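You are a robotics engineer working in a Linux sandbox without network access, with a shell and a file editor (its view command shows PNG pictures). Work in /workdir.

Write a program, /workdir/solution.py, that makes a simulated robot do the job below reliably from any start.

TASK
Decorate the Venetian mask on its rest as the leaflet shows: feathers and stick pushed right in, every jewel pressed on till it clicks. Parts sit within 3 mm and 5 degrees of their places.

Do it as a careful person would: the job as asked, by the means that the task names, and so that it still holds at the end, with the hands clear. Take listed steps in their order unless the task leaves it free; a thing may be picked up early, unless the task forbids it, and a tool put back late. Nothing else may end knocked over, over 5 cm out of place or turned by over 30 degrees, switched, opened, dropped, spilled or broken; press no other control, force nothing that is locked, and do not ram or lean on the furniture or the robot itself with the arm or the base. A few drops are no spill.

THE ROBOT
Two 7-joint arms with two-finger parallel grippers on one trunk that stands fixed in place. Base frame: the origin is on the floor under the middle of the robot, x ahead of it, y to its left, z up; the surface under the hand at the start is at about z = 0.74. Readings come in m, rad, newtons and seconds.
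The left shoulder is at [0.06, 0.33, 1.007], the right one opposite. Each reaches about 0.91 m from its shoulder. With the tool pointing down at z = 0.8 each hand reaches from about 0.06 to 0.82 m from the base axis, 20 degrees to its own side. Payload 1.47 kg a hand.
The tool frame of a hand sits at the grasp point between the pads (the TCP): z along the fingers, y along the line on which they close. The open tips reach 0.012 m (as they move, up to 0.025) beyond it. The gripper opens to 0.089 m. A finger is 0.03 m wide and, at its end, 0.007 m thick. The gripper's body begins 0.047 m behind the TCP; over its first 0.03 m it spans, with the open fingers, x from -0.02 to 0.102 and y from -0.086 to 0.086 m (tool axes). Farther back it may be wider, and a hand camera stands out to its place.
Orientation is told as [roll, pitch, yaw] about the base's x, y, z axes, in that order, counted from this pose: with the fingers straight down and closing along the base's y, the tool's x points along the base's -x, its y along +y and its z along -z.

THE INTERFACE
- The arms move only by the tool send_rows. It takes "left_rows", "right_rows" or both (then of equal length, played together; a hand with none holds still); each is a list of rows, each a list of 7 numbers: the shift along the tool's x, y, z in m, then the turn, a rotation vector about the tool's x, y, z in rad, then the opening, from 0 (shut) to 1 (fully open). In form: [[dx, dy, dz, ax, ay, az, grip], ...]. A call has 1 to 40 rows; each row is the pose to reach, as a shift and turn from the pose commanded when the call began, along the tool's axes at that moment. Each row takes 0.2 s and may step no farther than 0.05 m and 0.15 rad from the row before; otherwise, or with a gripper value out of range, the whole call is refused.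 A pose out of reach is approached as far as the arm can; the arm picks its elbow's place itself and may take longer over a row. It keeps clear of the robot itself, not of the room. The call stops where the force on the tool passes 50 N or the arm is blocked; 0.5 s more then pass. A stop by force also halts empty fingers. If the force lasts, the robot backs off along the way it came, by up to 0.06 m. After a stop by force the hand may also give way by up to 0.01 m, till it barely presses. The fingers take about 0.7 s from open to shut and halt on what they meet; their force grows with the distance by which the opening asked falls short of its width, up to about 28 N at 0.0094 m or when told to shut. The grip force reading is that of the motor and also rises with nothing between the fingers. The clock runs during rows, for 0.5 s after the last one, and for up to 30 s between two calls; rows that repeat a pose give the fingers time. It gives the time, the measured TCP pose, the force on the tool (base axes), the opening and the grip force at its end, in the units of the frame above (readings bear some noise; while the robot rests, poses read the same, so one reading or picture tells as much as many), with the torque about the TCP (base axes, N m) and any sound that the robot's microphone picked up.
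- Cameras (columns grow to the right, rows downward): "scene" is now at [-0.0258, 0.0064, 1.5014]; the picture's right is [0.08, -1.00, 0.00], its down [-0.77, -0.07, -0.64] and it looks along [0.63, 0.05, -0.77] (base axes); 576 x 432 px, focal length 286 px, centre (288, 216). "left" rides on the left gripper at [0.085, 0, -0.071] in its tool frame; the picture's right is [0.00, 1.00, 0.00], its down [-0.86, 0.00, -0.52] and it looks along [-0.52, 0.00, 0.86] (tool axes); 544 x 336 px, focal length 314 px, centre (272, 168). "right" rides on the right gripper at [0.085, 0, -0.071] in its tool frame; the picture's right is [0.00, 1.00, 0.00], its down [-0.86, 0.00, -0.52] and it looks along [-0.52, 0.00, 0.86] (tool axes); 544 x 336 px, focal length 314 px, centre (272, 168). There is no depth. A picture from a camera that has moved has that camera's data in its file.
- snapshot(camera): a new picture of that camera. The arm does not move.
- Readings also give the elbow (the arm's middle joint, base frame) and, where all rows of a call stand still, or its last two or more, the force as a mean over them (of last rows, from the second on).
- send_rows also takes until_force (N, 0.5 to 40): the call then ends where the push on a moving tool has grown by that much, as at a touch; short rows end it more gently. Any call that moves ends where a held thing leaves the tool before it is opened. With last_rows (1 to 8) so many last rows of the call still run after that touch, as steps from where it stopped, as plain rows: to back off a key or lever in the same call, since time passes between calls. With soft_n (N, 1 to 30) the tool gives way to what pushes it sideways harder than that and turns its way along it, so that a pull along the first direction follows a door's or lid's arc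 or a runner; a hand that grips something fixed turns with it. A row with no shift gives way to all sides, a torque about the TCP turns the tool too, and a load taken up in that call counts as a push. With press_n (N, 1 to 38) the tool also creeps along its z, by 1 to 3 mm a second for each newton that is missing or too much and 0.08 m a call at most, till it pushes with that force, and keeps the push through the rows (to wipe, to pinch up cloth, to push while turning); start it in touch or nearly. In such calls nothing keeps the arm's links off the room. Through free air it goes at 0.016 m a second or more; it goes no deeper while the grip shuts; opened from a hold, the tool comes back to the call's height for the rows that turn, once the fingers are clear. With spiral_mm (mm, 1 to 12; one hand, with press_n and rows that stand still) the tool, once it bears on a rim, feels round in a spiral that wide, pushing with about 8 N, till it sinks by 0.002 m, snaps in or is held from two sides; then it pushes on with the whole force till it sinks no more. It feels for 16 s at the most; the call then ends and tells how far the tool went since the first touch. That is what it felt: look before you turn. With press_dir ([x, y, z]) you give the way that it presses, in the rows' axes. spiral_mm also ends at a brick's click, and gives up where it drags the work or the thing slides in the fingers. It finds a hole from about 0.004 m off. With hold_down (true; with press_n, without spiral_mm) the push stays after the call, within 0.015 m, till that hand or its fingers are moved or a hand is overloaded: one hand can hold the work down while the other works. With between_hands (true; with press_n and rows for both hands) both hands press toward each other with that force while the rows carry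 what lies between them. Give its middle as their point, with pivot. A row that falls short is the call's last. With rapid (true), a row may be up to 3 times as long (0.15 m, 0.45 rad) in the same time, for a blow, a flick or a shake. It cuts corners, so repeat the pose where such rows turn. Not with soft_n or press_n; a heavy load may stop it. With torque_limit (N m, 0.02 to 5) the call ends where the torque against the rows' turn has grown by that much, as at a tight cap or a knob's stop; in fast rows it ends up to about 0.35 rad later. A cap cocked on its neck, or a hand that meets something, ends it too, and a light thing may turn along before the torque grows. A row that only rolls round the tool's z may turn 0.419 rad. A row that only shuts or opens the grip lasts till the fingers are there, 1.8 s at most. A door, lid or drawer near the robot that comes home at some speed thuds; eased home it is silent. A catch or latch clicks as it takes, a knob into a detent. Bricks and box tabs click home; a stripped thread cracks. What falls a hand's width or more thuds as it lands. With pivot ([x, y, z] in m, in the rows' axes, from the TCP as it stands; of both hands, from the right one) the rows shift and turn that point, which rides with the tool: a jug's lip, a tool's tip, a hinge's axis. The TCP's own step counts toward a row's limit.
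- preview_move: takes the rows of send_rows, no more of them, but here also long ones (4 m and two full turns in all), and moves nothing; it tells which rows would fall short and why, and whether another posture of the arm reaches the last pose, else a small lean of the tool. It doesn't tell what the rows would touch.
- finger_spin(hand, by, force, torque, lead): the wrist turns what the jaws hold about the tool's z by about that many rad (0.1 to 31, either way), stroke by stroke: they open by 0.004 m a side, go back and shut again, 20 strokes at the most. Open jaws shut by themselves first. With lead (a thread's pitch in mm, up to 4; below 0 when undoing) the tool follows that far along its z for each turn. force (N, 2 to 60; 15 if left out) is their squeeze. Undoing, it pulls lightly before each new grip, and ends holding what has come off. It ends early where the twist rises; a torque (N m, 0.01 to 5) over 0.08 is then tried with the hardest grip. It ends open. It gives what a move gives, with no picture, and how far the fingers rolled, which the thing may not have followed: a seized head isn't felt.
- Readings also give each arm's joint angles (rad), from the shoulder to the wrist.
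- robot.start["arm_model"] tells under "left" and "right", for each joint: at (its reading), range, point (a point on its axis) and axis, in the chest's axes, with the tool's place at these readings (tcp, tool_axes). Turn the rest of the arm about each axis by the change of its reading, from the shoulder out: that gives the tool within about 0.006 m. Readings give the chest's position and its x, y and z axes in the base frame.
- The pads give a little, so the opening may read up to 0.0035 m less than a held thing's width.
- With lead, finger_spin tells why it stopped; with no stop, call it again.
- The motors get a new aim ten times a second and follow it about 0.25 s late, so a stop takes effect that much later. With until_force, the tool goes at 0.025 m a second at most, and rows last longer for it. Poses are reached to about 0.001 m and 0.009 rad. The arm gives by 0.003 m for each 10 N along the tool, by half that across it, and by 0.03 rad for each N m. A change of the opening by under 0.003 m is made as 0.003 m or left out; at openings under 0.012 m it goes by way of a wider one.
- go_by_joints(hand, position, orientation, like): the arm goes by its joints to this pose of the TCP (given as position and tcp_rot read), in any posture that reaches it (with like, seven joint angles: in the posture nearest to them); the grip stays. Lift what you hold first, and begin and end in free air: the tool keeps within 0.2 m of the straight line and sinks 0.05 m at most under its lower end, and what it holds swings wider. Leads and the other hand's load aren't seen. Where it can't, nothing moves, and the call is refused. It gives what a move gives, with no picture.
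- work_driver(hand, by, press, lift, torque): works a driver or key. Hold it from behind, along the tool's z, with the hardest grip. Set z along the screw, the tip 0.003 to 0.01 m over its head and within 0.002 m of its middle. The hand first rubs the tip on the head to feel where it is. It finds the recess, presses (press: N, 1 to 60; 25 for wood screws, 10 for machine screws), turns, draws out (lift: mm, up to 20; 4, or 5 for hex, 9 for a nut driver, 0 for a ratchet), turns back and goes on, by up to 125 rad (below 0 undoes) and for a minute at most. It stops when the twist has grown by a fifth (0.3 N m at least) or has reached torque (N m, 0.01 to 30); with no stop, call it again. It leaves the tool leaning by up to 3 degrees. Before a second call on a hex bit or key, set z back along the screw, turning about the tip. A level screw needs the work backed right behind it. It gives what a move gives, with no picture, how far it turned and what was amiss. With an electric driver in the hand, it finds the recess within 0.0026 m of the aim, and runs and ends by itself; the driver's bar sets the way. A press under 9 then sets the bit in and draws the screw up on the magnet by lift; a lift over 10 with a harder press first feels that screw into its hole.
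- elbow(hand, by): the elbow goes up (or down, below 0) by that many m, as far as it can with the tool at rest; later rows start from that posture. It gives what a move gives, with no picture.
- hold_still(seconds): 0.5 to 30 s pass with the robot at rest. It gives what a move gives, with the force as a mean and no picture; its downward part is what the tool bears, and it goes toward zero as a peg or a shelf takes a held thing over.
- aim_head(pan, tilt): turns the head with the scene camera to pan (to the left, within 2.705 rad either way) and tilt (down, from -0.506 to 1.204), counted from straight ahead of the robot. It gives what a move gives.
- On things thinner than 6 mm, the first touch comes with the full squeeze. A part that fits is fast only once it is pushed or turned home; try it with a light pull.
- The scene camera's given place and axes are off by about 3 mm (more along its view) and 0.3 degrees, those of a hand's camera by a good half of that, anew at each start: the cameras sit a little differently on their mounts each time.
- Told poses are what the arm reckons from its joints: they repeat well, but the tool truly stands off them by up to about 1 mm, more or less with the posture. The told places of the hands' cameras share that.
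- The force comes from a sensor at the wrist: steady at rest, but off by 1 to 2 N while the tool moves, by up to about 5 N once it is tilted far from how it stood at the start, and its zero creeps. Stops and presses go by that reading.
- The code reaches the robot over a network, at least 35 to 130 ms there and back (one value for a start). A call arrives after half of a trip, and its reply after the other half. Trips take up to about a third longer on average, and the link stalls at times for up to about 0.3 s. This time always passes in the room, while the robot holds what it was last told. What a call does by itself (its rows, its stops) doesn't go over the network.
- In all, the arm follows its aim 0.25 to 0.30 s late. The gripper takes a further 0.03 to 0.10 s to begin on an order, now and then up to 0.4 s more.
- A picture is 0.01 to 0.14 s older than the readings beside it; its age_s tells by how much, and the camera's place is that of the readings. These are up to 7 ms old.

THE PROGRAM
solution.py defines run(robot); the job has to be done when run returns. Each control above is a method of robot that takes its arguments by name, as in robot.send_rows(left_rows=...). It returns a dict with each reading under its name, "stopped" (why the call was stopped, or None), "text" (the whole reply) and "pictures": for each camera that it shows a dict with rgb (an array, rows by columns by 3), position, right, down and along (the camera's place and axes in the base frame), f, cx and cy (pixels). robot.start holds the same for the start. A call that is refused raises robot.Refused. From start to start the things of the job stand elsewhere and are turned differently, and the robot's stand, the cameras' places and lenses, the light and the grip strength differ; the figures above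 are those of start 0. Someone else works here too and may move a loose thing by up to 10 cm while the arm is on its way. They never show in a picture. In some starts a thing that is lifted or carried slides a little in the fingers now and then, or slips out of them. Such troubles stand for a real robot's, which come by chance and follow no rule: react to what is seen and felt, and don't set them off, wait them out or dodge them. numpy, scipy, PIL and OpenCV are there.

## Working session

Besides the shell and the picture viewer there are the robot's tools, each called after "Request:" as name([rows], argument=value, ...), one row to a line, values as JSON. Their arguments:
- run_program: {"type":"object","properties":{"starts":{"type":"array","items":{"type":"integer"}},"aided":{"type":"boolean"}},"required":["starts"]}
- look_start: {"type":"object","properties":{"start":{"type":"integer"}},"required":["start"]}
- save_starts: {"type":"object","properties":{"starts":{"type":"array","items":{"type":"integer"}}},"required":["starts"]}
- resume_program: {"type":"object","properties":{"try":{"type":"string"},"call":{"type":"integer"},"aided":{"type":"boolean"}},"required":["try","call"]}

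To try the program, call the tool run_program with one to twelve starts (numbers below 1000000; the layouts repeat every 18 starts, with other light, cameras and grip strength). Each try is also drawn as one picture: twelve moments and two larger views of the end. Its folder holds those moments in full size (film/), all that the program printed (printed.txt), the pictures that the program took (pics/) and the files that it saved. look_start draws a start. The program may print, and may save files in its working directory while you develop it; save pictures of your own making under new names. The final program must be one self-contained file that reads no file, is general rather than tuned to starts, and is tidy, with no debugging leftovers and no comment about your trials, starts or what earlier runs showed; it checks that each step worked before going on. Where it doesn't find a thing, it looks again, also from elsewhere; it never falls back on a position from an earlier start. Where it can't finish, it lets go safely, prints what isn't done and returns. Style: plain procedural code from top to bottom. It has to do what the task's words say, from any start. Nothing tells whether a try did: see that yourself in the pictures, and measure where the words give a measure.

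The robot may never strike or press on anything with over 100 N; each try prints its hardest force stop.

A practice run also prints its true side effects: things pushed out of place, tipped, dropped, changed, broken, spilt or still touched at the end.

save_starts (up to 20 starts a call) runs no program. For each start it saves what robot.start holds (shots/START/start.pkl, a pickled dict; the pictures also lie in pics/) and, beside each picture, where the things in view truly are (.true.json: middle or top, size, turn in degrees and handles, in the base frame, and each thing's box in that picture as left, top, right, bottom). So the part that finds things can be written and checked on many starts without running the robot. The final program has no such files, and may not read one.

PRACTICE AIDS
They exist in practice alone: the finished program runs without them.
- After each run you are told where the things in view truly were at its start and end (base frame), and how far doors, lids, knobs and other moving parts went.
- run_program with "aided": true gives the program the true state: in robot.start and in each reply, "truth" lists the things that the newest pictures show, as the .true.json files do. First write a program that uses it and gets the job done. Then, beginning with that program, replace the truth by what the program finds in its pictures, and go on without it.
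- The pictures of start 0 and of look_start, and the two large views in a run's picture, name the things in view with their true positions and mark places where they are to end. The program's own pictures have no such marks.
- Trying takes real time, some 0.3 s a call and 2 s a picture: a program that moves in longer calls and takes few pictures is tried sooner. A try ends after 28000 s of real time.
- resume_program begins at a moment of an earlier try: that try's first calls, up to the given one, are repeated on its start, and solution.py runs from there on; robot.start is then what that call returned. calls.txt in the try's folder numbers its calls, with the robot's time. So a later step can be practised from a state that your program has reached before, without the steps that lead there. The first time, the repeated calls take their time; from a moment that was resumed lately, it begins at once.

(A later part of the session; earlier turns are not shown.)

```bash
cd /workdir/dev; cat c77.py; cat fin.py; python3 c77.py 040 271 272 273 277 && cp pics/a.png pics/v1.png 2>/dev/null; ls ../pics | head; ls pics | head
```

```text
from fin import *
RUN=sys.argv[1]; rows=[]; H=96
for s in map(int,sys.argv[2:]):
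    fload(RUN,s)
    ns=[n for n in sorted(PIC) if PIC[n][0]!='scene'][::-1][:60]; vs={n:FV(n) for n in ns}; row=[]
    for p in JEWELS:
        top=apply(state['mask'],PEGS[p]+UP*.002); im=np.zeros((H,H,3),np.uint8)
        for n in ns:
            v=vs[n]; u=project(v,top)
            if ((u>10)&(u<(534,326))).all() and v['clear'][int(u[1]),int(u[0])]>.99:
                c=sample(v['rgb'],jewel_patch(v,top)['pixels']); im=cv2.resize(np.clip(c*215/np.percentile(v['rgb'],99),0,255).astype(np.uint8),(H,H),interpolation=cv2.INTER_CUBIC)
                cv2.putText(im,str(n),(2,10),0,.35,(0,0,0)); break
        row.append(im)
    e=cv2.imread(sorted(glob.glob(f'/workdir/runs/{RUN}_start{s}/film/*.png'))[-1])[...,::-1]
    sc=[k for k in PIC if PIC[k][0]=='scene'][-1]; u=project(FV(sc),state['mask'][:3,3]); u=((u-(288,216))*400/432+(320,200)).astype(int)
    c=cv2.resize(np.clip(e[u[1]-26:u[1]+22,u[0]-46:u[0]+46]*1.4,0,255).astype(np.uint8),None,fx=2,fy=2,interpolation=cv2.INTER_CUBIC)
    cv2.putText(c,str(s),(2,12),0,.45,(255,255,0))
    rows.append(np.hstack(row+[c]))
save(np.vstack(rows))
# offline harness for final-build runs (told camera poses only): F=fload(run,start); FV(i)
from off import *
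import off, json
PIC={}
def fload(run,s):
    D=f'/workdir/runs/{run}_start{s}'; PIC.clear()
    for f in sorted(glob.glob(D+'/pics/*.json')):
        n,c=os.path.basename(f)[:-5].split('_'); PIC[int(n)]=(c,f,json.load(open(f)))
    load('025_start94'); state['mask']=state['board']=pose((*TRUE[s%18],.777)); state['safe z']=.835; state['attempt']=0
    state['done']=list(SOCKETS)+list(FLATS)
    state['work']=SHAPES['mask']+[(FLATS[f][0],FLATS[f][3]*CARD,CARD,FLATS[f][1],[]) for f in FLATS]
def camT(j):
    T=pose(j['position']); T[:3,:3]=Rotation.from_matrix(np.c_[j['right'],j['down'],j['along']]).as_matrix(); return T
def FV(n,opening=WIDE):
    c,f,j=PIC[n]; state['robot'].d={'pic':dict(j,rgb=cv2.imread(f[:-4]+'png')[...,::-1])}
    if c!='scene': arms[c].update(at=camT(j)@inv(MOUNT),opening=opening,mount=MOUNT)
    return picture(c)
def wb():
    for h in arms:
        n=min(k for k in PIC if k and PIC[k][0]==h); balance_white(FV(n),state['mask'])
def flist(a,b):
    o=[]
    for n in sorted(PIC):
        c,f,j=PIC[n]
        if a<=n<=b:
            T=inv(state['board'])@camT(j)@inv(MOUNT); o.append(f'{n}S' if c=='scene' else f"{n}{c[0]}({T[0,3]*1e3:.0f},{T[1,3]*1e3:.0f},{T[2,3]*1e3:.0f})")
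    print(' '.join(o))
def fshow(ns,cols=3,gain=1.25):
    ims=[]
    for n in ns:
        n=max(k for k in PIC if k<=n); im=np.clip(FV(n)['rgb']*gain,0,255).astype(np.uint8)[:336,:544].copy(); cv2.putText(im,str(n),(5,15),0,.5,(255,255,0)); ims.append(im)
    sheet(ims,cols)
a.png
b.png
m0.png
m1.pngls: cannot access 'pics': No such file or directory
```

```bash
cd /workdir/dev; python3 c77.py 040 271 272 273 277 280 281 && cp ../pics/a.png ../pics/v1.png; python3 c77.py 040 282 283 284 285 286 287 && cp ../pics/a.png ../pics/v2.png
```

```text
(no output)
```

View /workdir/pics/v1.png

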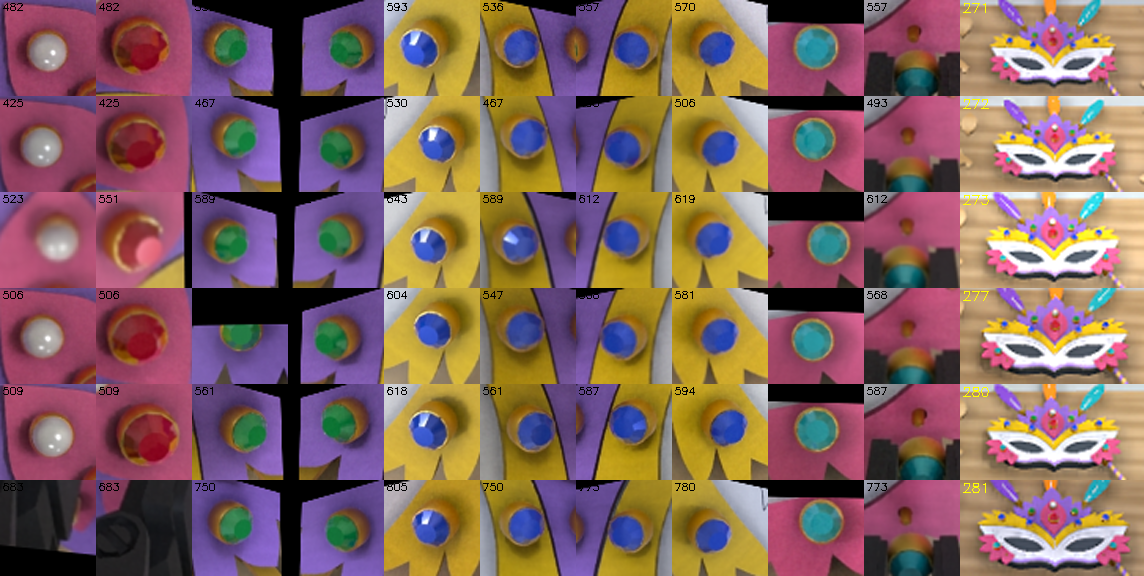

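View /workdir/pics/v2.png

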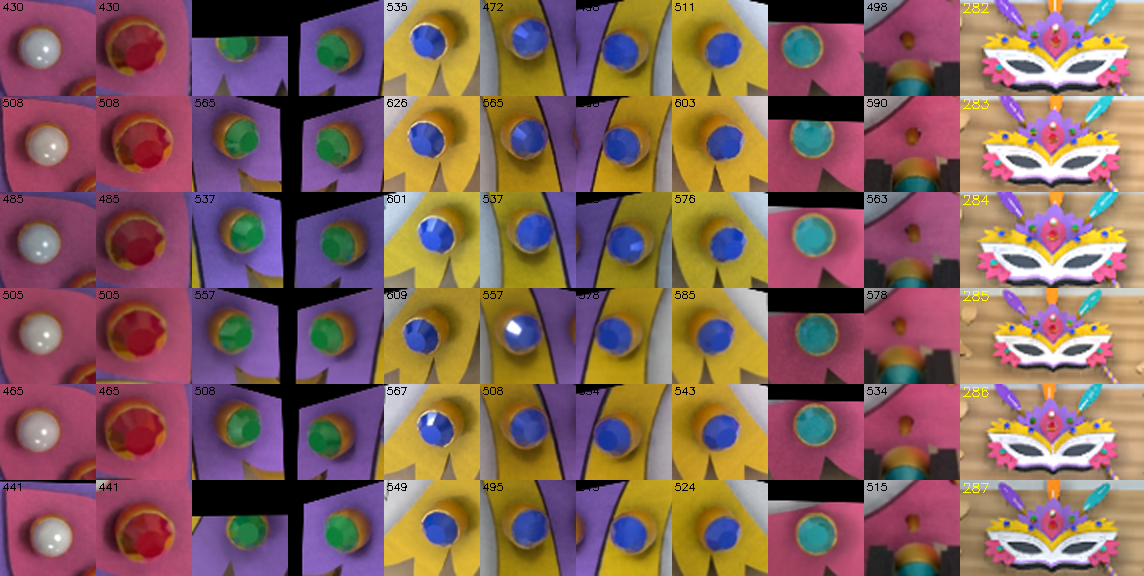

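```bash
cd /workdir; sed -n 520,1130p solution.py
```

```text
    on the part, the pixel found, the direction across the edge and a weight."""
    rows, sight = [], dict(view, clear=view['clear'].copy())
    across = np.arange(-reach - 2.5, reach + 2.6, 0.5)
    for layer in reversed(shape):
        colour, top, thickness, edge, holes = layer
        for polygon in [edge] + holes:
            points, out = edge_points(polygon, polygon is not edge)
            points, out = np.insert(points, 2, top, axis=1), np.insert(out, 2, 0, axis=1)
            pixels, beside, foot = (project(view, apply(T, points + step))
                                    for step in (0, np.cross(UP, out) * 1e-4, -UP * thickness))
            normals = unit(beside - pixels)[:, ::-1] * [-1, 1]
            wall = np.sum((foot - pixels) * normals, axis=1)
            line = pixels[:, None] + normals[:, None] * across[:, None]
            like, rgb = sample(likeness(view, colour), line), sample(view['rgb'], line)
            change = norm(rgb[:, :-2] - rgb[:, 2:], axis=2)
            before, here, after = change[:, 3:-5], change[:, 4:-4], change[:, 5:-3]
            strength = (ramp(like[:, :-10] - like[:, 10:] * (wall < 1)[:, None], 0.1, 0.5)
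                        * ramp(here, 2, 6) * (here >= before) * (here >= after))
            best = np.arange(len(points)), np.argmax(here * strength, axis=1)
            bend = np.minimum(before[best] - 2 * here[best] + after[best], -1e-3)
            fraction = np.clip((before[best] - after[best]) / bend / 4, -0.5, 0.5)
            offset = across[5:-5][best[1]] + fraction
            # Where the side wall shows, the edge found may be its top or its foot.
            points[:, 2] -= thickness * ((wall > 0) & (offset > wall / 2))
            weight = strength[best] * np.where(wall < 1, 1, 0.4 if reach < 3 else 0.1)
            in_sight = sample(sight['clear'], line[:, abs(across) <= 2]).min(1) > 0.99
            found = pixels + normals * offset[:, None]
            rows.append(np.c_[points, found, normals, weight][in_sight])
        cover_part(sight, [layer], T)
    return np.vstack(rows)


def misfit(view, T, rows):
    return np.sum((project(view, apply(T, rows[:, :3])) - rows[:, 3:5]) * rows[:, 5:7], axis=1)


def fit_outline(views, shape, T, spread, reaches=(8, 4, 2), mount_spread=None):
    """Refines a part's pose on its edges; spread tells how far off its x, y, z and turns may be.
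    With mount_spread the camera's place on the hand is refined too. Gives the pose, and the
    share of the outline in sight that fits."""
    middle = pose(middle_of(shape)[0])
    scale = np.r_[0.3, spread, [] if mount_spread is None else mount_spread]
    cameras = [view['at'] for view in views]

    def place(x):
        if mount_spread is not None:
            for view, camera in zip(views, cameras):
                view['at'] = camera @ twist((x * scale)[7:])
        return T @ middle @ twist((x * scale)[1:7]) @ inv(middle)

    def errors(x):
        P, margin = place(x), x[0] * scale[0]
        return np.concatenate([misfit(v, P, rows) for v, rows in zip(views, matches)]) + margin

    x = np.zeros(len(scale))
    for reach in reaches:
        P = place(x)
        matches = [match_edges(view, shape, P, reach) for view in views]
        strength = np.concatenate([rows[:, 7] for rows in matches])
        for width in (reach / 1.5, reach / 3, reach / 4):
            error = errors(x)
            slopes = np.array([errors(x + d) - error for d in np.eye(len(x)) * 0.01]) / 0.01
            weighted = slopes * strength / (1 + (error / width) ** 2) ** 2
            x = x - np.linalg.solve(weighted @ slopes.T + np.eye(len(x)), weighted @ error + x)
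    fits = np.sum((abs(errors(x)) < 0.6 * reaches[-1]) * (strength > 0.15))
    return place(x), fits / max(len(strength), 20)


def spread(level, height, tilt, turn):
    return np.array([level * MM, level * MM, height * MM, tilt * DEG, tilt * DEG, turn * DEG])


def balance_white(view, T):
    """Sets a camera's colour gains by the mask's white card."""
    spots = np.array([(x, y, 0) for x in range(-8, 30, 4) for y in range(-60, 61, 4)]) * MM
    pixels = project(view, apply(T, spots))[None]
    white = np.median(sample(view['rgb'], pixels)[sample(view['clear'], pixels) > 0.99], axis=0)
    state['gains'][view['camera']] *= np.clip(white.mean() / white, 0.7, 1.4)


# ---------------------------------------------------------------- what is on the mask

DEPTH = 23 * MM
STICK_SAG = pose((0, 0, -0.6 * MM), pitch=2.9 * DEG)
FEATHER_SAG = pose((MM, 0, -0.6 * MM), pitch=2 * DEG)


def place_of(name):
    if name in SOCKETS:
        sag = STICK_SAG if name == 'stick' else FEATHER_SAG
        return state['mask'] @ SOCKETS[name] @ sag @ pose((-DEPTH, 0, 0))
    return raised(state['mask'], CARD * FLATS[name][3])


def surfaces():
    """The board, the mask and the flat parts on it: the frame of each top, and its outline."""
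    return ([(raised(state['board'], BOARD_Z), BOARD), (state['mask'], MASK)]
            + [(place_of(name), FLATS[name][1]) for name in FLATS if name in state['done']])


def floor_under(point):
    """The height of what a jewel with its middle at this point lies on."""
    highest = max(point[2], state['board'][2, 3] - CARD)
    return max([T[2, 3] for T, edge in surfaces() if T[2, 3] < highest
                and cv2.pointPolygonTest(np.float32(edge), apply(inv(T), point)[:2], False) > 0],
               default=state['board'][2, 3] + TABLE_Z)


def rim(T, edge):
    return apply(T, np.insert(edge_points(edge, False)[0], 2, 0, axis=1))


def rims_of(names):
    return [rim(place_of(name), layer[3]) for name in names for layer in SHAPES[name]]


def outlines():
    """The edges of the surfaces and of the feathers and the stick, as points."""
    return [rim(T, edge) for T, edge in surfaces()] + rims_of(SOCKETS)


def jewels_on_pegs():
    return [apply(state['mask'], PEGS[peg]) for peg in JEWELS if peg in state['done']]


def plain(view):
    """Where a picture shows none of the parts on the mask that could pass for a jewel's gold."""
    if 'plain' not in view:
        blank = dict(view, clear=np.ones_like(view['clear']))
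        for points in rims_of([*SOCKETS, 'left brow', 'right brow']):
            cover(blank, points, False)
        for top in PEGS.values():
            cover(blank, apply(state['mask'], [top - UP * 2 * MM, top - UP * 4 * MM]))
        margin = int(4 * MM * view['f'] / (view['at'][2, 3] - state['mask'][2, 3] - BOARD_Z))
        view['plain'] = cv2.erode(blank['clear'], np.ones((3, 3)), iterations=margin)
    return view['plain']


# ---------------------------------------------------------------- finding jewels
# A jewel's frame lies on its axis, JEWEL_MIDDLE over its base, with z toward the stone.

JEWEL_MIDDLE = 6 * MM
STONES = ('red', 'green', 'blue', 'teal')
CELL = 0.5 * MM
PATCH = np.float32(np.dstack(np.meshgrid(*[np.arange(-30, 31) * CELL] * 2)))
FAN = np.float32(circle((0, 0), 1, 32))
ALONG_FAN = np.moveaxis(PATCH @ FAN.T, 2, 0).copy()


def jewel_width(colour):
    return (19 if colour == 'red' else 14) * MM


def jewel_rings(colour):
    """The collar, the stone and the hole, each as rings of height and radius."""
    radius = jewel_width(colour) / 2 / MM
    stones = {'red': [(7, 8.5), (13.5, 4.3)],
              'pearl': [(7.8, 6.2), (9.7, 5.9), (11.5, 5), (13, 3.4), (13.9, 1)]}
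    solids = [(0.2, radius), (6.8, radius)], stones.get(colour, [(7, 6.1), (12, 3.2)]), [(0.6, 2.1)]
    return [np.array(rings) * MM - [JEWEL_MIDDLE, 0] for rings in solids]


def warmth(rgb):
    return (rgb[..., :2].min(2) - rgb[..., 2]) / (rgb.max(2) + 10)


def background(image, cell=MM):
    """A map without what is no larger than a jewel."""
    bar = np.ones((1, int(21 * MM / cell + 0.5) | 1), np.uint8)
    return np.max([cv2.morphologyEx(image, cv2.MORPH_OPEN, b) for b in (bar, bar.T)], axis=0)


def spot_jewels(view, frame, extent):
    """Small gold, pearly or stone-coloured spots on a level area: each one's place, and how much
    of each colour it has."""
    grid, pixels = plan_view(view, frame, np.add(extent, 20 * MM), MM)
    clear, rgb = sample(view['clear'], pixels), sample(view['rgb'], pixels)
    distance = norm(np.mgrid[-18:19, -18:19], axis=0)
    disc, ring = ramp(distance, 10, 5), (distance > 13) & (distance < 18)
    kernel = np.float32(disc / disc.sum() - 2.5 * ring / ring.sum())
    maps = {colour: sample(likeness(view, colour), pixels) for colour in STONES + ('gold',)}
    warm, pale = warmth(rgb), rgb.min(2)
    maps['gold'] = np.maximum(maps['gold'], ramp(warm - background(warm), 0.06, 0.25))
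    paler = pale / (cv2.morphologyEx(pale, cv2.MORPH_OPEN, np.ones((21, 21))) + 8)
    maps['pearl'] = (ramp(paler, 1.1, 1.4) * sample(likeness(view, 'white'), pixels)
                     * ramp(cv2.blur(maps['gold'], (21, 21)), 0, 0.02))
    maps['gold'] *= sample(plain(view), pixels)
    maps['pearl'] *= frame[2, 3] < state['mask'][2, 3]
    amounts = {colour: cv2.filter2D(m * clear, -1, kernel) for colour, m in maps.items()}
    total = sum(np.maximum(amount, 0) for amount in amounts.values())
    peaks = (total == cv2.dilate(total, np.ones((21, 21)))) & (total > 0.15)
    peaks &= cv2.erode(clear, np.ones((15, 15)), borderValue=0) > 0.99
    return [(grid[i, j], {colour: amount[i, j] for colour, amount in amounts.items()})
            for i, j in np.argwhere(peaks)]


def jewel_patch(view, point):
    """A small square of the picture round a point, seen straight on."""
    ray = point - view['at'][:3, 3]
    right = unit(np.cross(view['at'][:3, 1], ray))
    axes = np.array([right, np.cross(unit(ray), right), unit(ray)])
    pixels = project(view, point + PATCH @ axes[:2])
    rgb = sample(view['rgb'], pixels) + 3
    tone = np.dstack([rgb / rgb.sum(2, keepdims=True) / 0.025, np.log(rgb.sum(2)) / 0.2])
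    glare = ramp(rgb[..., :2].min(2), 225, 245)
    return {'view': view, 'axes': axes, 'range': norm(ray), 'pixels': pixels, 'tone': tone,
            'clear': sample(view['clear'], pixels) > 0.99,
            'plain': sample(plain(view), pixels) * (1 - glare)}


def draw_jewel(patch, colour, T):
    """Where the collar and the stone would show in a patch."""
    middle, axis = patch['axes'] @ (T[:3, 3] - patch['view']['at'][:3, 3]), patch['axes'] @ T[:3, 2]
    shapes = []
    for rings in jewel_rings(colour):
        centres = middle + rings[:, :1] * axis
        reach = centres[:, :2] @ FAN.T + rings[:, 1:] * np.sqrt(1.001 - (FAN @ axis[:2]) ** 2)
        reach = np.float32(reach * patch['range'] / centres[:, 2:]).max(0)
        shapes.append(0.5 - 0.5 * np.tanh((ALONG_FAN - reach[:, None, None]).max(0) / CELL))
    collar, stone, hole = shapes
    if axis[2] < 0:
        return np.array([collar * (1 - stone), stone, 0 * hole])
    return np.array([collar, stone * (1 - collar), hole * ramp(axis[2], 0, 0.5)])


def label_by_colour(patch, colour):
    """Sorts a patch's pixels into collar, stone and hole; a colour counts for nothing where the
    background has it too."""
    view, pixels, light = patch['view'], patch['pixels'], patch['tone'][..., 3]
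    rgb = sample(view['rgb'], pixels)
    warm, pale = warmth(rgb), rgb[..., :2].min(2)
    floor = np.clip(background(warm, CELL), 0, 0.5)
    shining = ramp(pale / (np.percentile(pale, 75) + 3), 1.45, 1.6) * ramp(warm, 0.04, 0.08)
    gold = np.maximum(ramp((warm - floor) / (0.6 - floor), 0.3, 0.55), shining)
    stone = sample(likeness(view, 'white' if colour == 'pearl' else colour), pixels) * (1 - shining)
    hole = (ramp(light - np.sum(light * gold) / (gold.sum() + 1), -2.5, -4.5)
            * ramp(cv2.blur(gold, (13, 13)), 0.4, 0.6))
    alike = background(stone, CELL)
    if colour == 'pearl':
        alike = cv2.dilate(alike, np.ones((41, 41)))
    else:  # A facet that mirrors the lamp shows no colour.
        alike = np.maximum(alike, ramp(rgb.min(2), 170, 200))
    dull = ramp(floor, 0.5, 0.4) * patch['plain']
    patch['labels'] = np.array([np.maximum(gold, hole), stone, hole])
    patch['weights'] = np.array([dull, 1 - alike, dull]) * patch['clear']


def label_by_example(patch, colour, T):
    """Sorts a patch's pixels by the tones that collar, stone and background have at this pose."""
    shapes = draw_jewel(patch, colour, T)[:2]
    tone = patch['tone'].reshape(-1, 4)
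    odds = []
    for shape in (*shapes, 1 - shapes.sum(0)):
        examples = patch['tone'][(shape > 0.7) & patch['clear']]
        examples = examples[::len(examples) // 150 + 1]
        gaps = np.sum(tone ** 2, 1)[:, None] + np.sum(examples ** 2, 1) - 2 * tone @ examples.T
        odds.append(np.sum((1 + abs(gaps) / 4) ** -4, axis=1) / (len(examples) + 10))
    patch['labels'][:2] = (odds / (np.sum(odds, axis=0) + 1e-12))[:2].reshape(shapes.shape)
    patch['weights'][:2] = patch['clear'] * patch['plain'], patch['clear']


def adjust_jewel(patches, colour, T, play, rounds):
    """Moves a jewel's model till it fits the patches' labels; play tells by how much it may move
    level, move in height, tip and turn. Gives the misfit and the pose."""
    def place(x):
        x = x * np.delete(spread(*play), 3)
        return pose(T[:3, 3] + x[:3], x[4]) @ shifted(T, -T[:3, 3]) @ pose(pitch=x[3])

    def errors(x):
        P = place(x)
        return np.concatenate([((draw_jewel(p, colour, P) - p['labels']) * p['weights']).ravel()
                               for p in patches]) / 3

    x = np.zeros(5)
    for _ in range(rounds):
        error = errors(x)
        slopes = np.array([errors(x + d) - error for d in np.eye(5) * 0.02]) / 0.02
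        x -= np.linalg.solve(slopes @ slopes.T * 0.7 + np.eye(5), slopes @ error + x)
    return np.sum(errors(x) ** 2) + x @ x, place(x)


def labelled_patches(views, colour, point):
    patches = [jewel_patch(view, point) for view in views]
    for patch in patches:
        label_by_colour(patch, colour)
    return patches


def agreement(patch, colour, T):
    """How well a jewel's collar covers the gold in a patch. Where little of it can be told from
    the background, the stone is judged instead, and more strictly. NaN if both are out of sight."""
    window = norm(PATCH, axis=2) < jewel_width(colour) / 2 + 4.5 * MM
    weights = patch['clear'] * patch['plain'], patch['weights'][1]
    shapes = draw_jewel(patch, colour, T)
    for label, shape, weight, power in zip(patch['labels'], shapes, weights, (1, 2)):
        seen, drawn = label * weight * window, shape * weight
        if drawn.sum() > 0.5 * shape.sum() + 10:
            return (2 * np.minimum(seen, drawn).sum() / (seen.sum() + drawn.sum())) ** power
    return np.nan


def refine_jewel(views, colour, T, play):
    """Gives a jewel's pose, and how well it fits in the poorest view."""
    patches = labelled_patches(views, colour, T[:3, 3])
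    P = adjust_jewel(patches, colour, T, play, 5)[1]
    for _ in range(2):
        for patch in patches:
            label_by_example(patch, colour, P)
        P = adjust_jewel(patches, colour, T, play, 6)[1]
    shares = [agreement(patch, colour, P) for patch in labelled_patches(views, colour, T[:3, 3])]
    return P, np.nan_to_num(np.fmin.reduce(shares))


def stone_colour(views, point, radius):
    """The stone's colour; a pearl has none, and neither has a stone that is hidden."""
    patches = [jewel_patch(view, point) for view in views]
    areas, window = {'pearl': 12}, norm(PATCH, axis=2) < radius
    for colour in STONES:
        maps = [sample(likeness(p['view'], colour), p['pixels']) for p in patches]
        areas[colour] = sum((m - background(m, CELL))[window].sum() for m in maps)
    return max(areas, key=areas.get)


def is_tipped(J):
    return tilt_of(J) > 20 * DEG


def make_out_jewel(views, point):
    """The colour and pose of the jewel at a point; the colour is None if there is none."""
    colour = stone_colour(views, point, 11 * MM)
    J, share = fit_jewel(views, colour, point)
    own = stone_colour(views, apply(J, (0, 0, 3.5 * MM)), 5 * MM)
    if own != colour and not is_tipped(J):  # The colour was that of a jewel right beside it.
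        colour, (J, share) = own, fit_jewel(views, own, J[:3, 3])
    if colour == 'pearl' and is_tipped(J):  # With its stone hidden, it may also be the large one.
        large, its_share = fit_jewel(views, 'red', point)
        if its_share > share and is_tipped(large):
            colour, J, share = 'red', large, its_share
    return (colour if share > (0.7 if is_tipped(J) else 0.45) else None), J


def fit_jewel(views, colour, point):
    """Tries the ways in which a jewel can lie; gives its pose and how well it fits."""
    patches = labelled_patches(views, colour, point)
    ways = [(0, 0, 0), (0, 180, 0)] + [(yaw, 115, 15) for yaw in range(0, 360, 45)]
    fits = []
    for yaw, tilt, play in ways:
        T = pose(point, yaw * DEG, tilt * DEG)
        fits.append((*adjust_jewel(patches, colour, T, (5, 5, play, 2 * play), 9), play))
    _, T, play = min(fits, key=lambda fit: fit[0])
    return refine_jewel(views, colour, T, (3, 3, play, 2 * play))


# ---------------------------------------------------------------- the mask and the work area

NEAREST, REACH = 0.16, 0.70

# Where the fingertips stand for the pictures of the work area, in the board's frame.
STANDS = [(85, 270, 190), (85, -270, 190), (70, 0, 190), (-125, 270, 120), (-125, 120, 120),
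          (-125, -80, 120), (-125, -280, 120), (-10, 170, 150), (-10, -170, 150),
          (60, 430, 220), (60, -430, 220), (-90, 430, 220), (-90, -430, 220)]


def find_mask():
    for hand in arms:
        park(hand)
    for pan, tilt in ((0, 0.98), (0.4, 0.9), (-0.4, 0.9), (0, 0.7)):
        read(state['robot'].aim_head(pan=pan, tilt=tilt))
        view = picture('scene')
        score, M = search(view, state['work'], pose((0.5, 0, state['mask'][2, 3])), (0.25, 0.35),
                          4 * MM, np.arange(-90, 91, 6) * DEG)
        if score > (0.6 if len(state['work']) == 1 else 0.4):
            M = fit_outline([view], state['work'], M, spread(10, 0.01, 0.01, 5), (3, 2))[0]
            state['mask'] = state['board'] = M
            return
    raise NotFound('the mask is not in sight')


def calibrate(hand):
    """Fits a hand camera's mount and the mask's pose to pictures from all sides and one touch."""
    M, side, views = state['mask'], SIDE[hand], []
    for heading, x, y, z in ((250, 0, 0, 70), (270, 0, 0, 70), (180, 0, -45, 70), (180, 0, 45, 70),
                             (90, 0, 0, 70), (20, 20, 0, 35)):
        travel(hand, M @ tool(np.array([x, y * side, z]) * MM, heading * side * DEG), WIDE)
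        views.append(picture(hand))
        if len(views) == 1:
            yaws = np.arange(-8, 9, 2) * DEG
            score, M = search(views[0], state['work'], M, (0.03, 0.03), 2 * MM, yaws)
            if score < 0.4:
                raise Trouble('the mask is not where it was seen')
            balance_white(views[0], M)
    bridge = M @ tool((-25 * MM, 0, 0), 20 * side * DEG)
    move(hand, raised(bridge, 25 * MM), opening=0, rest=4)
    approach(hand, raised(bridge, 8 * MM))
    if not feel(hand, raised(bridge, -12 * MM), step=MM):
        raise Trouble('the mask was not felt')
    M = raised(M, arms[hand]['at'][2, 3] - bridge[2, 3])
    M, share = fit_outline(views[1:], state['work'], M, spread(5, 0.1, 0.1, 2), (12, 8, 4, 2, 2),
                           spread(3, 3, 0.3, 0.3))
    if share < 0.75:
        raise Trouble('the pictures of the mask do not agree')
    arms[hand]['mount'] = inv(views[1]['tool']) @ views[1]['at']
    state['mask'] = state['board'] = pose(M[:3, 3], yaw_of(M))
    state['safe z'] = M[2, 3] + 58 * MM
    return M


def prepare():
    """Finds the mask. The first time, it also makes both hands agree on where it is."""
    find_mask()
    if state['calibrated']:
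        hand = hand_for(state['mask'][:3, 3], reach=0)
        travel(hand, state['mask'] @ tool((0, 0, 90 * MM), np.pi), WIDE)
        state['board'] = follow_mask(picture(hand), ((6, (16, 8, 4, 2)),))
    else:
        by_left, by_right = calibrate('left'), calibrate('right')
        yaw = (yaw_of(by_left) + yaw_of(by_right)) / 2
        state['mask'] = state['board'] = pose(by_right[:3, 3], yaw)
        gap, left = (by_right - by_left)[:3, 3], arms['left']
        left['offset'] = left['offset'] + gap
        left['at'], left['aim'] = shifted(left['at'], gap), shifted(left['aim'], gap)
    state.update({'calibrated': True, 'mask known': True})


def follow_mask(view, tries=((1, (4, 2, 2)), (6, (16, 8, 4, 2)), (1, (8, 6)))):
    """Brings the mask's pose up to date. It has some play on its rest, the board is loose, and the
    flat parts have play on their pegs."""
    for play, reaches in tries:
        loose = spread(play, 0.01, 0.01, play / 3)
        M, share = fit_outline([view], state['work'], state['mask'], loose, reaches)
        if share > 0.6:
            state['mask'] = M
            return M
    state['mask known'] = False
    raise Trouble('the mask is not where it was')


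def go_to_look(hand, T):
    if is_wound(hand):
        park(hand)
    travel(hand, T, WIDE)


def overview(stand, hand=None):
    T = state['board'] @ tool(np.array(stand) * MM, np.pi, 0, WIDE)
    hand = hand or hand_for(T[:3, 3], reach=0.62)
    go_to_look(hand, T)
    return picture(hand)


def overviews(guess):
    """Pictures of the work area: first those at hand, then new ones. These begin where the last
    attempt ended, or else near a guess in the board's frame."""
    yield from reversed(list(state['overviews'].values()))
    near = apply(inv(state['board']), state['ended at']) / MM if state['attempt'] else guess
    for stand in sorted(STANDS, key=lambda s: np.hypot(2 * (s[0] - 40 - near[0]), s[1] - near[1])):
        state['overviews'].pop(stand, None)
        state['overviews'][stand] = overview(stand)
        yield state['overviews'][stand]


def room_on_board(view):
    """Gives a function that tells how far rows of points lie from all that is not smooth wood."""
    area = state['board'] @ pose((*BOARD.mean(0), BOARD_Z))
    pixels = plan_view(view, area, np.ptp(BOARD, axis=0) / 2, 2 * MM)[1]
    rgb = sample(cv2.blur(view['rgb'], (3, 3)), pixels)
    hue, saturation, value = cv2.split(cv2.cvtColor(rgb, cv2.COLOR_RGB2HSV))
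    usual = cv2.medianBlur(np.uint8(np.clip(value, 0, 255)), 11)
    bare = ((abs(hue - 32) < 12) & (abs(saturation - 0.39) < 0.24)
            & (abs(value - usual) < 0.09 * usual + 2) & (sample(view['clear'], pixels) > 0.99))
    room = cv2.distanceTransform(np.pad(np.uint8(bare), 1), cv2.DIST_L2, 5) * 2 * MM

    def room_at(points):
        return sample(room, (apply(inv(state['board']), points)[..., :2] - BOARD[0]) / (2 * MM) + 1)

    return room_at


def forget(point, radius):
    """Blanks a place in the pictures at hand, since what they show there is out of date."""
    for view in state['overviews'].values():
        cover(view, np.insert(circle(point[:2], radius), 2, point[2], axis=1))


def stretch(hand, point):
    """How far an arm reaches out to a point; one that is too near the shoulder, or close across the
    front of the trunk, counts as far."""
    far, bearing = from_shoulder(hand, point)
    if far > 0.45 and -SIDE[hand] * bearing > 70 * DEG:
        return max(far, REACH - 0.02)
    return REACH + NEAREST - far if far < NEAREST + 0.01 else far


def is_handy(hand, point):
    return stretch(hand, point) < REACH - 0.05


def hand_for(*points, reach=REACH):
    """The hand at work if it reaches the points, else the one that reaches them better."""
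    far = {hand: max(stretch(hand, point) for point in points) for hand in arms}
    return state['hand'] if far[state['hand']] < reach else min(far, key=far.get)


def take(hand, G, width, room, squeeze, lift=MM):
    """Lowers the open fingers round a thing and shuts them on it; gives the tool's pose."""
    arm = arms[hand]
    opening = width + 2 * room
    approach(hand, raised(G, 16 * MM), opening)
    if feel(hand, G, step=1.6 * MM):
        if arm['at'][2, 3] > G[2, 3] + 3.5 * MM:
            raise Trouble('the fingers came down on something')
        move(hand, raised(arm['aim'], lift + tip_length(width) - tip_length(opening)))
    set_grip(hand, width - squeeze)
    if abs(arm['opening'] - width) > 3 * MM:
        set_grip(hand, opening)
        raise Trouble('the grip missed')
    arm['taken'] = arm['at']
    return arm['at']


def release(hand, room, *way_out):
    """Opens the fingers by so much a side and lifts them clear."""
    arms[hand]['taken'] = None
    set_grip(hand, arms[hand]['opening'] + 2 * room)
    move(hand, *way_out or [above(arms[hand]['aim'])], step=8 * MM, rest=1)


def let_go():
    """Puts what a hand holds back where it was taken, lifts the hands and unwinds the arms."""
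    for hand, arm in arms.items():
        with suppress(OutOfReach):
            if arm['taken'] is not None:
                T = arm['taken']
                if norm(arm['at'][:2, 3] - T[:2, 3]) > 3 * MM:
                    travel(hand, above(T))
                feel(hand, T, step=2 * MM)
                release(hand, 3 * MM)
            elif arm['at'][2, 3] < state['safe z'] - 2 * MM:
                move(hand, above(arm['aim']), step=8 * MM)
        if is_wound(hand) and arm['taken'] is None:
            park(hand)


# ---------------------------------------------------------------- feathers, stick and flat parts

ROD_LEVELS = np.array([-12 * MM, BOARD_Z + 4 * MM, TABLE_Z + 4 * MM])
NUDGES = np.array([(0, 0), (-1, 0), (1, 0), (0, -1), (0, 1), (-1, -1), (-2, 0), (2, 0), (0, -2),
                   (0, 2), (-1, 1)]) * 1.1 * MM


def grip_of(name):
    """The tool's pose in a part's frame, and the part's width there."""
    if name == 'stick':
        return tool((50 * MM, 0, -6.5 * MM), 0, 0, 8.5 * MM), 8.5 * MM
    if name in SOCKETS:
        return tool((42 * MM, 0, 0.7 * MM), 0, -15 * DEG, 8 * MM), 8 * MM
    x, y, heading, width = FLATS[name][4]
    depth = 7 if name == 'crown' else 5.5
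    return tool(np.array([x, y, -depth]) * MM, heading * DEG, 0, width * MM), width * MM


def least_share(name):
    """How much of a part's outline has to fit; stripes and barbs break an outline up."""
    return 0.3 if name == 'stick' else 0.55 if name in SOCKETS else 0.75


def look_at_part(hand, name, T):
    """A part's pose from two close pictures, or None if it is not there. Most likely it lies
    level, but after a slip it may lean on something or lie on the mask."""
    shape, (grip, width) = SHAPES[name], grip_of(name)
    middle = middle_of(shape)[0]
    travel(hand, raised(T @ grip @ pose((0, 45 * MM, 0)), 60 * MM), WIDE)
    first, fits = picture(hand), []
    for lift, play in ((0, 1), (0, 6), (20 * MM, 6)):
        area = pose(onto(first, project(first, apply(T, middle)), T[2, 3] + lift), yaw_of(T))
        P = search(first, shape, area, (0.03, 0.03), 1.5 * MM, np.r_[-9:10:3, 171:190:3] * DEG)[1]
        loose = spread(3, 2 * play, play, 3) * [1, 1, 1, 0.01 if name in SOCKETS else 1, 1, 1]
        P, share = fit_outline([first], shape, P, loose, (8, 6, 4, 2))
        fits.append((share - 0.015 * play, loose, P))
    share, loose, T = max(fits, key=lambda fit: fit[0])
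    if share < 0.75 * least_share(name):
        return None
    approach(hand, raised(T @ grip, 24 * MM), width + 36 * MM)
    second = picture(hand)
    T = fit_outline([first, second], shape, T, loose * [1, 1, 2.5, 3, 3, 1], (8, 4, 2, 2))[0]
    gaps = state['board'][2, 3] + ROD_LEVELS - apply(T, middle)[2]
    if name in SOCKETS and min(abs(gaps)) < 4 * MM and tilt_of(T) < 3.5 * DEG:
        T = pose((*T[:2, 3], state['board'][2, 3] + ROD_LEVELS[np.argmin(abs(gaps))]), yaw_of(T))
    T, share = fit_outline([second], shape, T, spread(1, 0.01, 0.01, 1), (4, 2))
    return T if share > least_share(name) else None


def find_part(name):
    """Searches the work area for a part; gives the hand that is over it, and its pose."""
    shape = SHAPES[name]
    middle = middle_of(shape)[0]
    side = -1 if name in SOCKETS or name.startswith('right') else 1
    for view in overviews((-150 if name == 'stick' else 50, 300 * side)):
        area = pose(onto(view, view['middle'], state['board'][2, 3] - 13 * MM))
        score, T = search(view, shape, area, (0.18, 0.26), 2.5 * MM, np.arange(0, 360, 5) * DEG)
        loose = spread(4, 0.1 if name in SOCKETS else 4, 0.5, 4)
        T, share = fit_outline([view], shape, T, loose, (4, 3, 2))
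        if score > 0.3 and share > least_share(name) * (0.5 if score > 0.65 else 1):
            also = apply(place_of(name), middle) if name in FLATS else T[:3, 3]
            hand = hand_for(apply(T, middle), also, reach=0)
            found = look_at_part(hand, name, T)
            for old in state['overviews'].values():
                cover_part(old, shape, T)
            if found is not None:
                return hand, found
    raise NotFound('it was not found')
```

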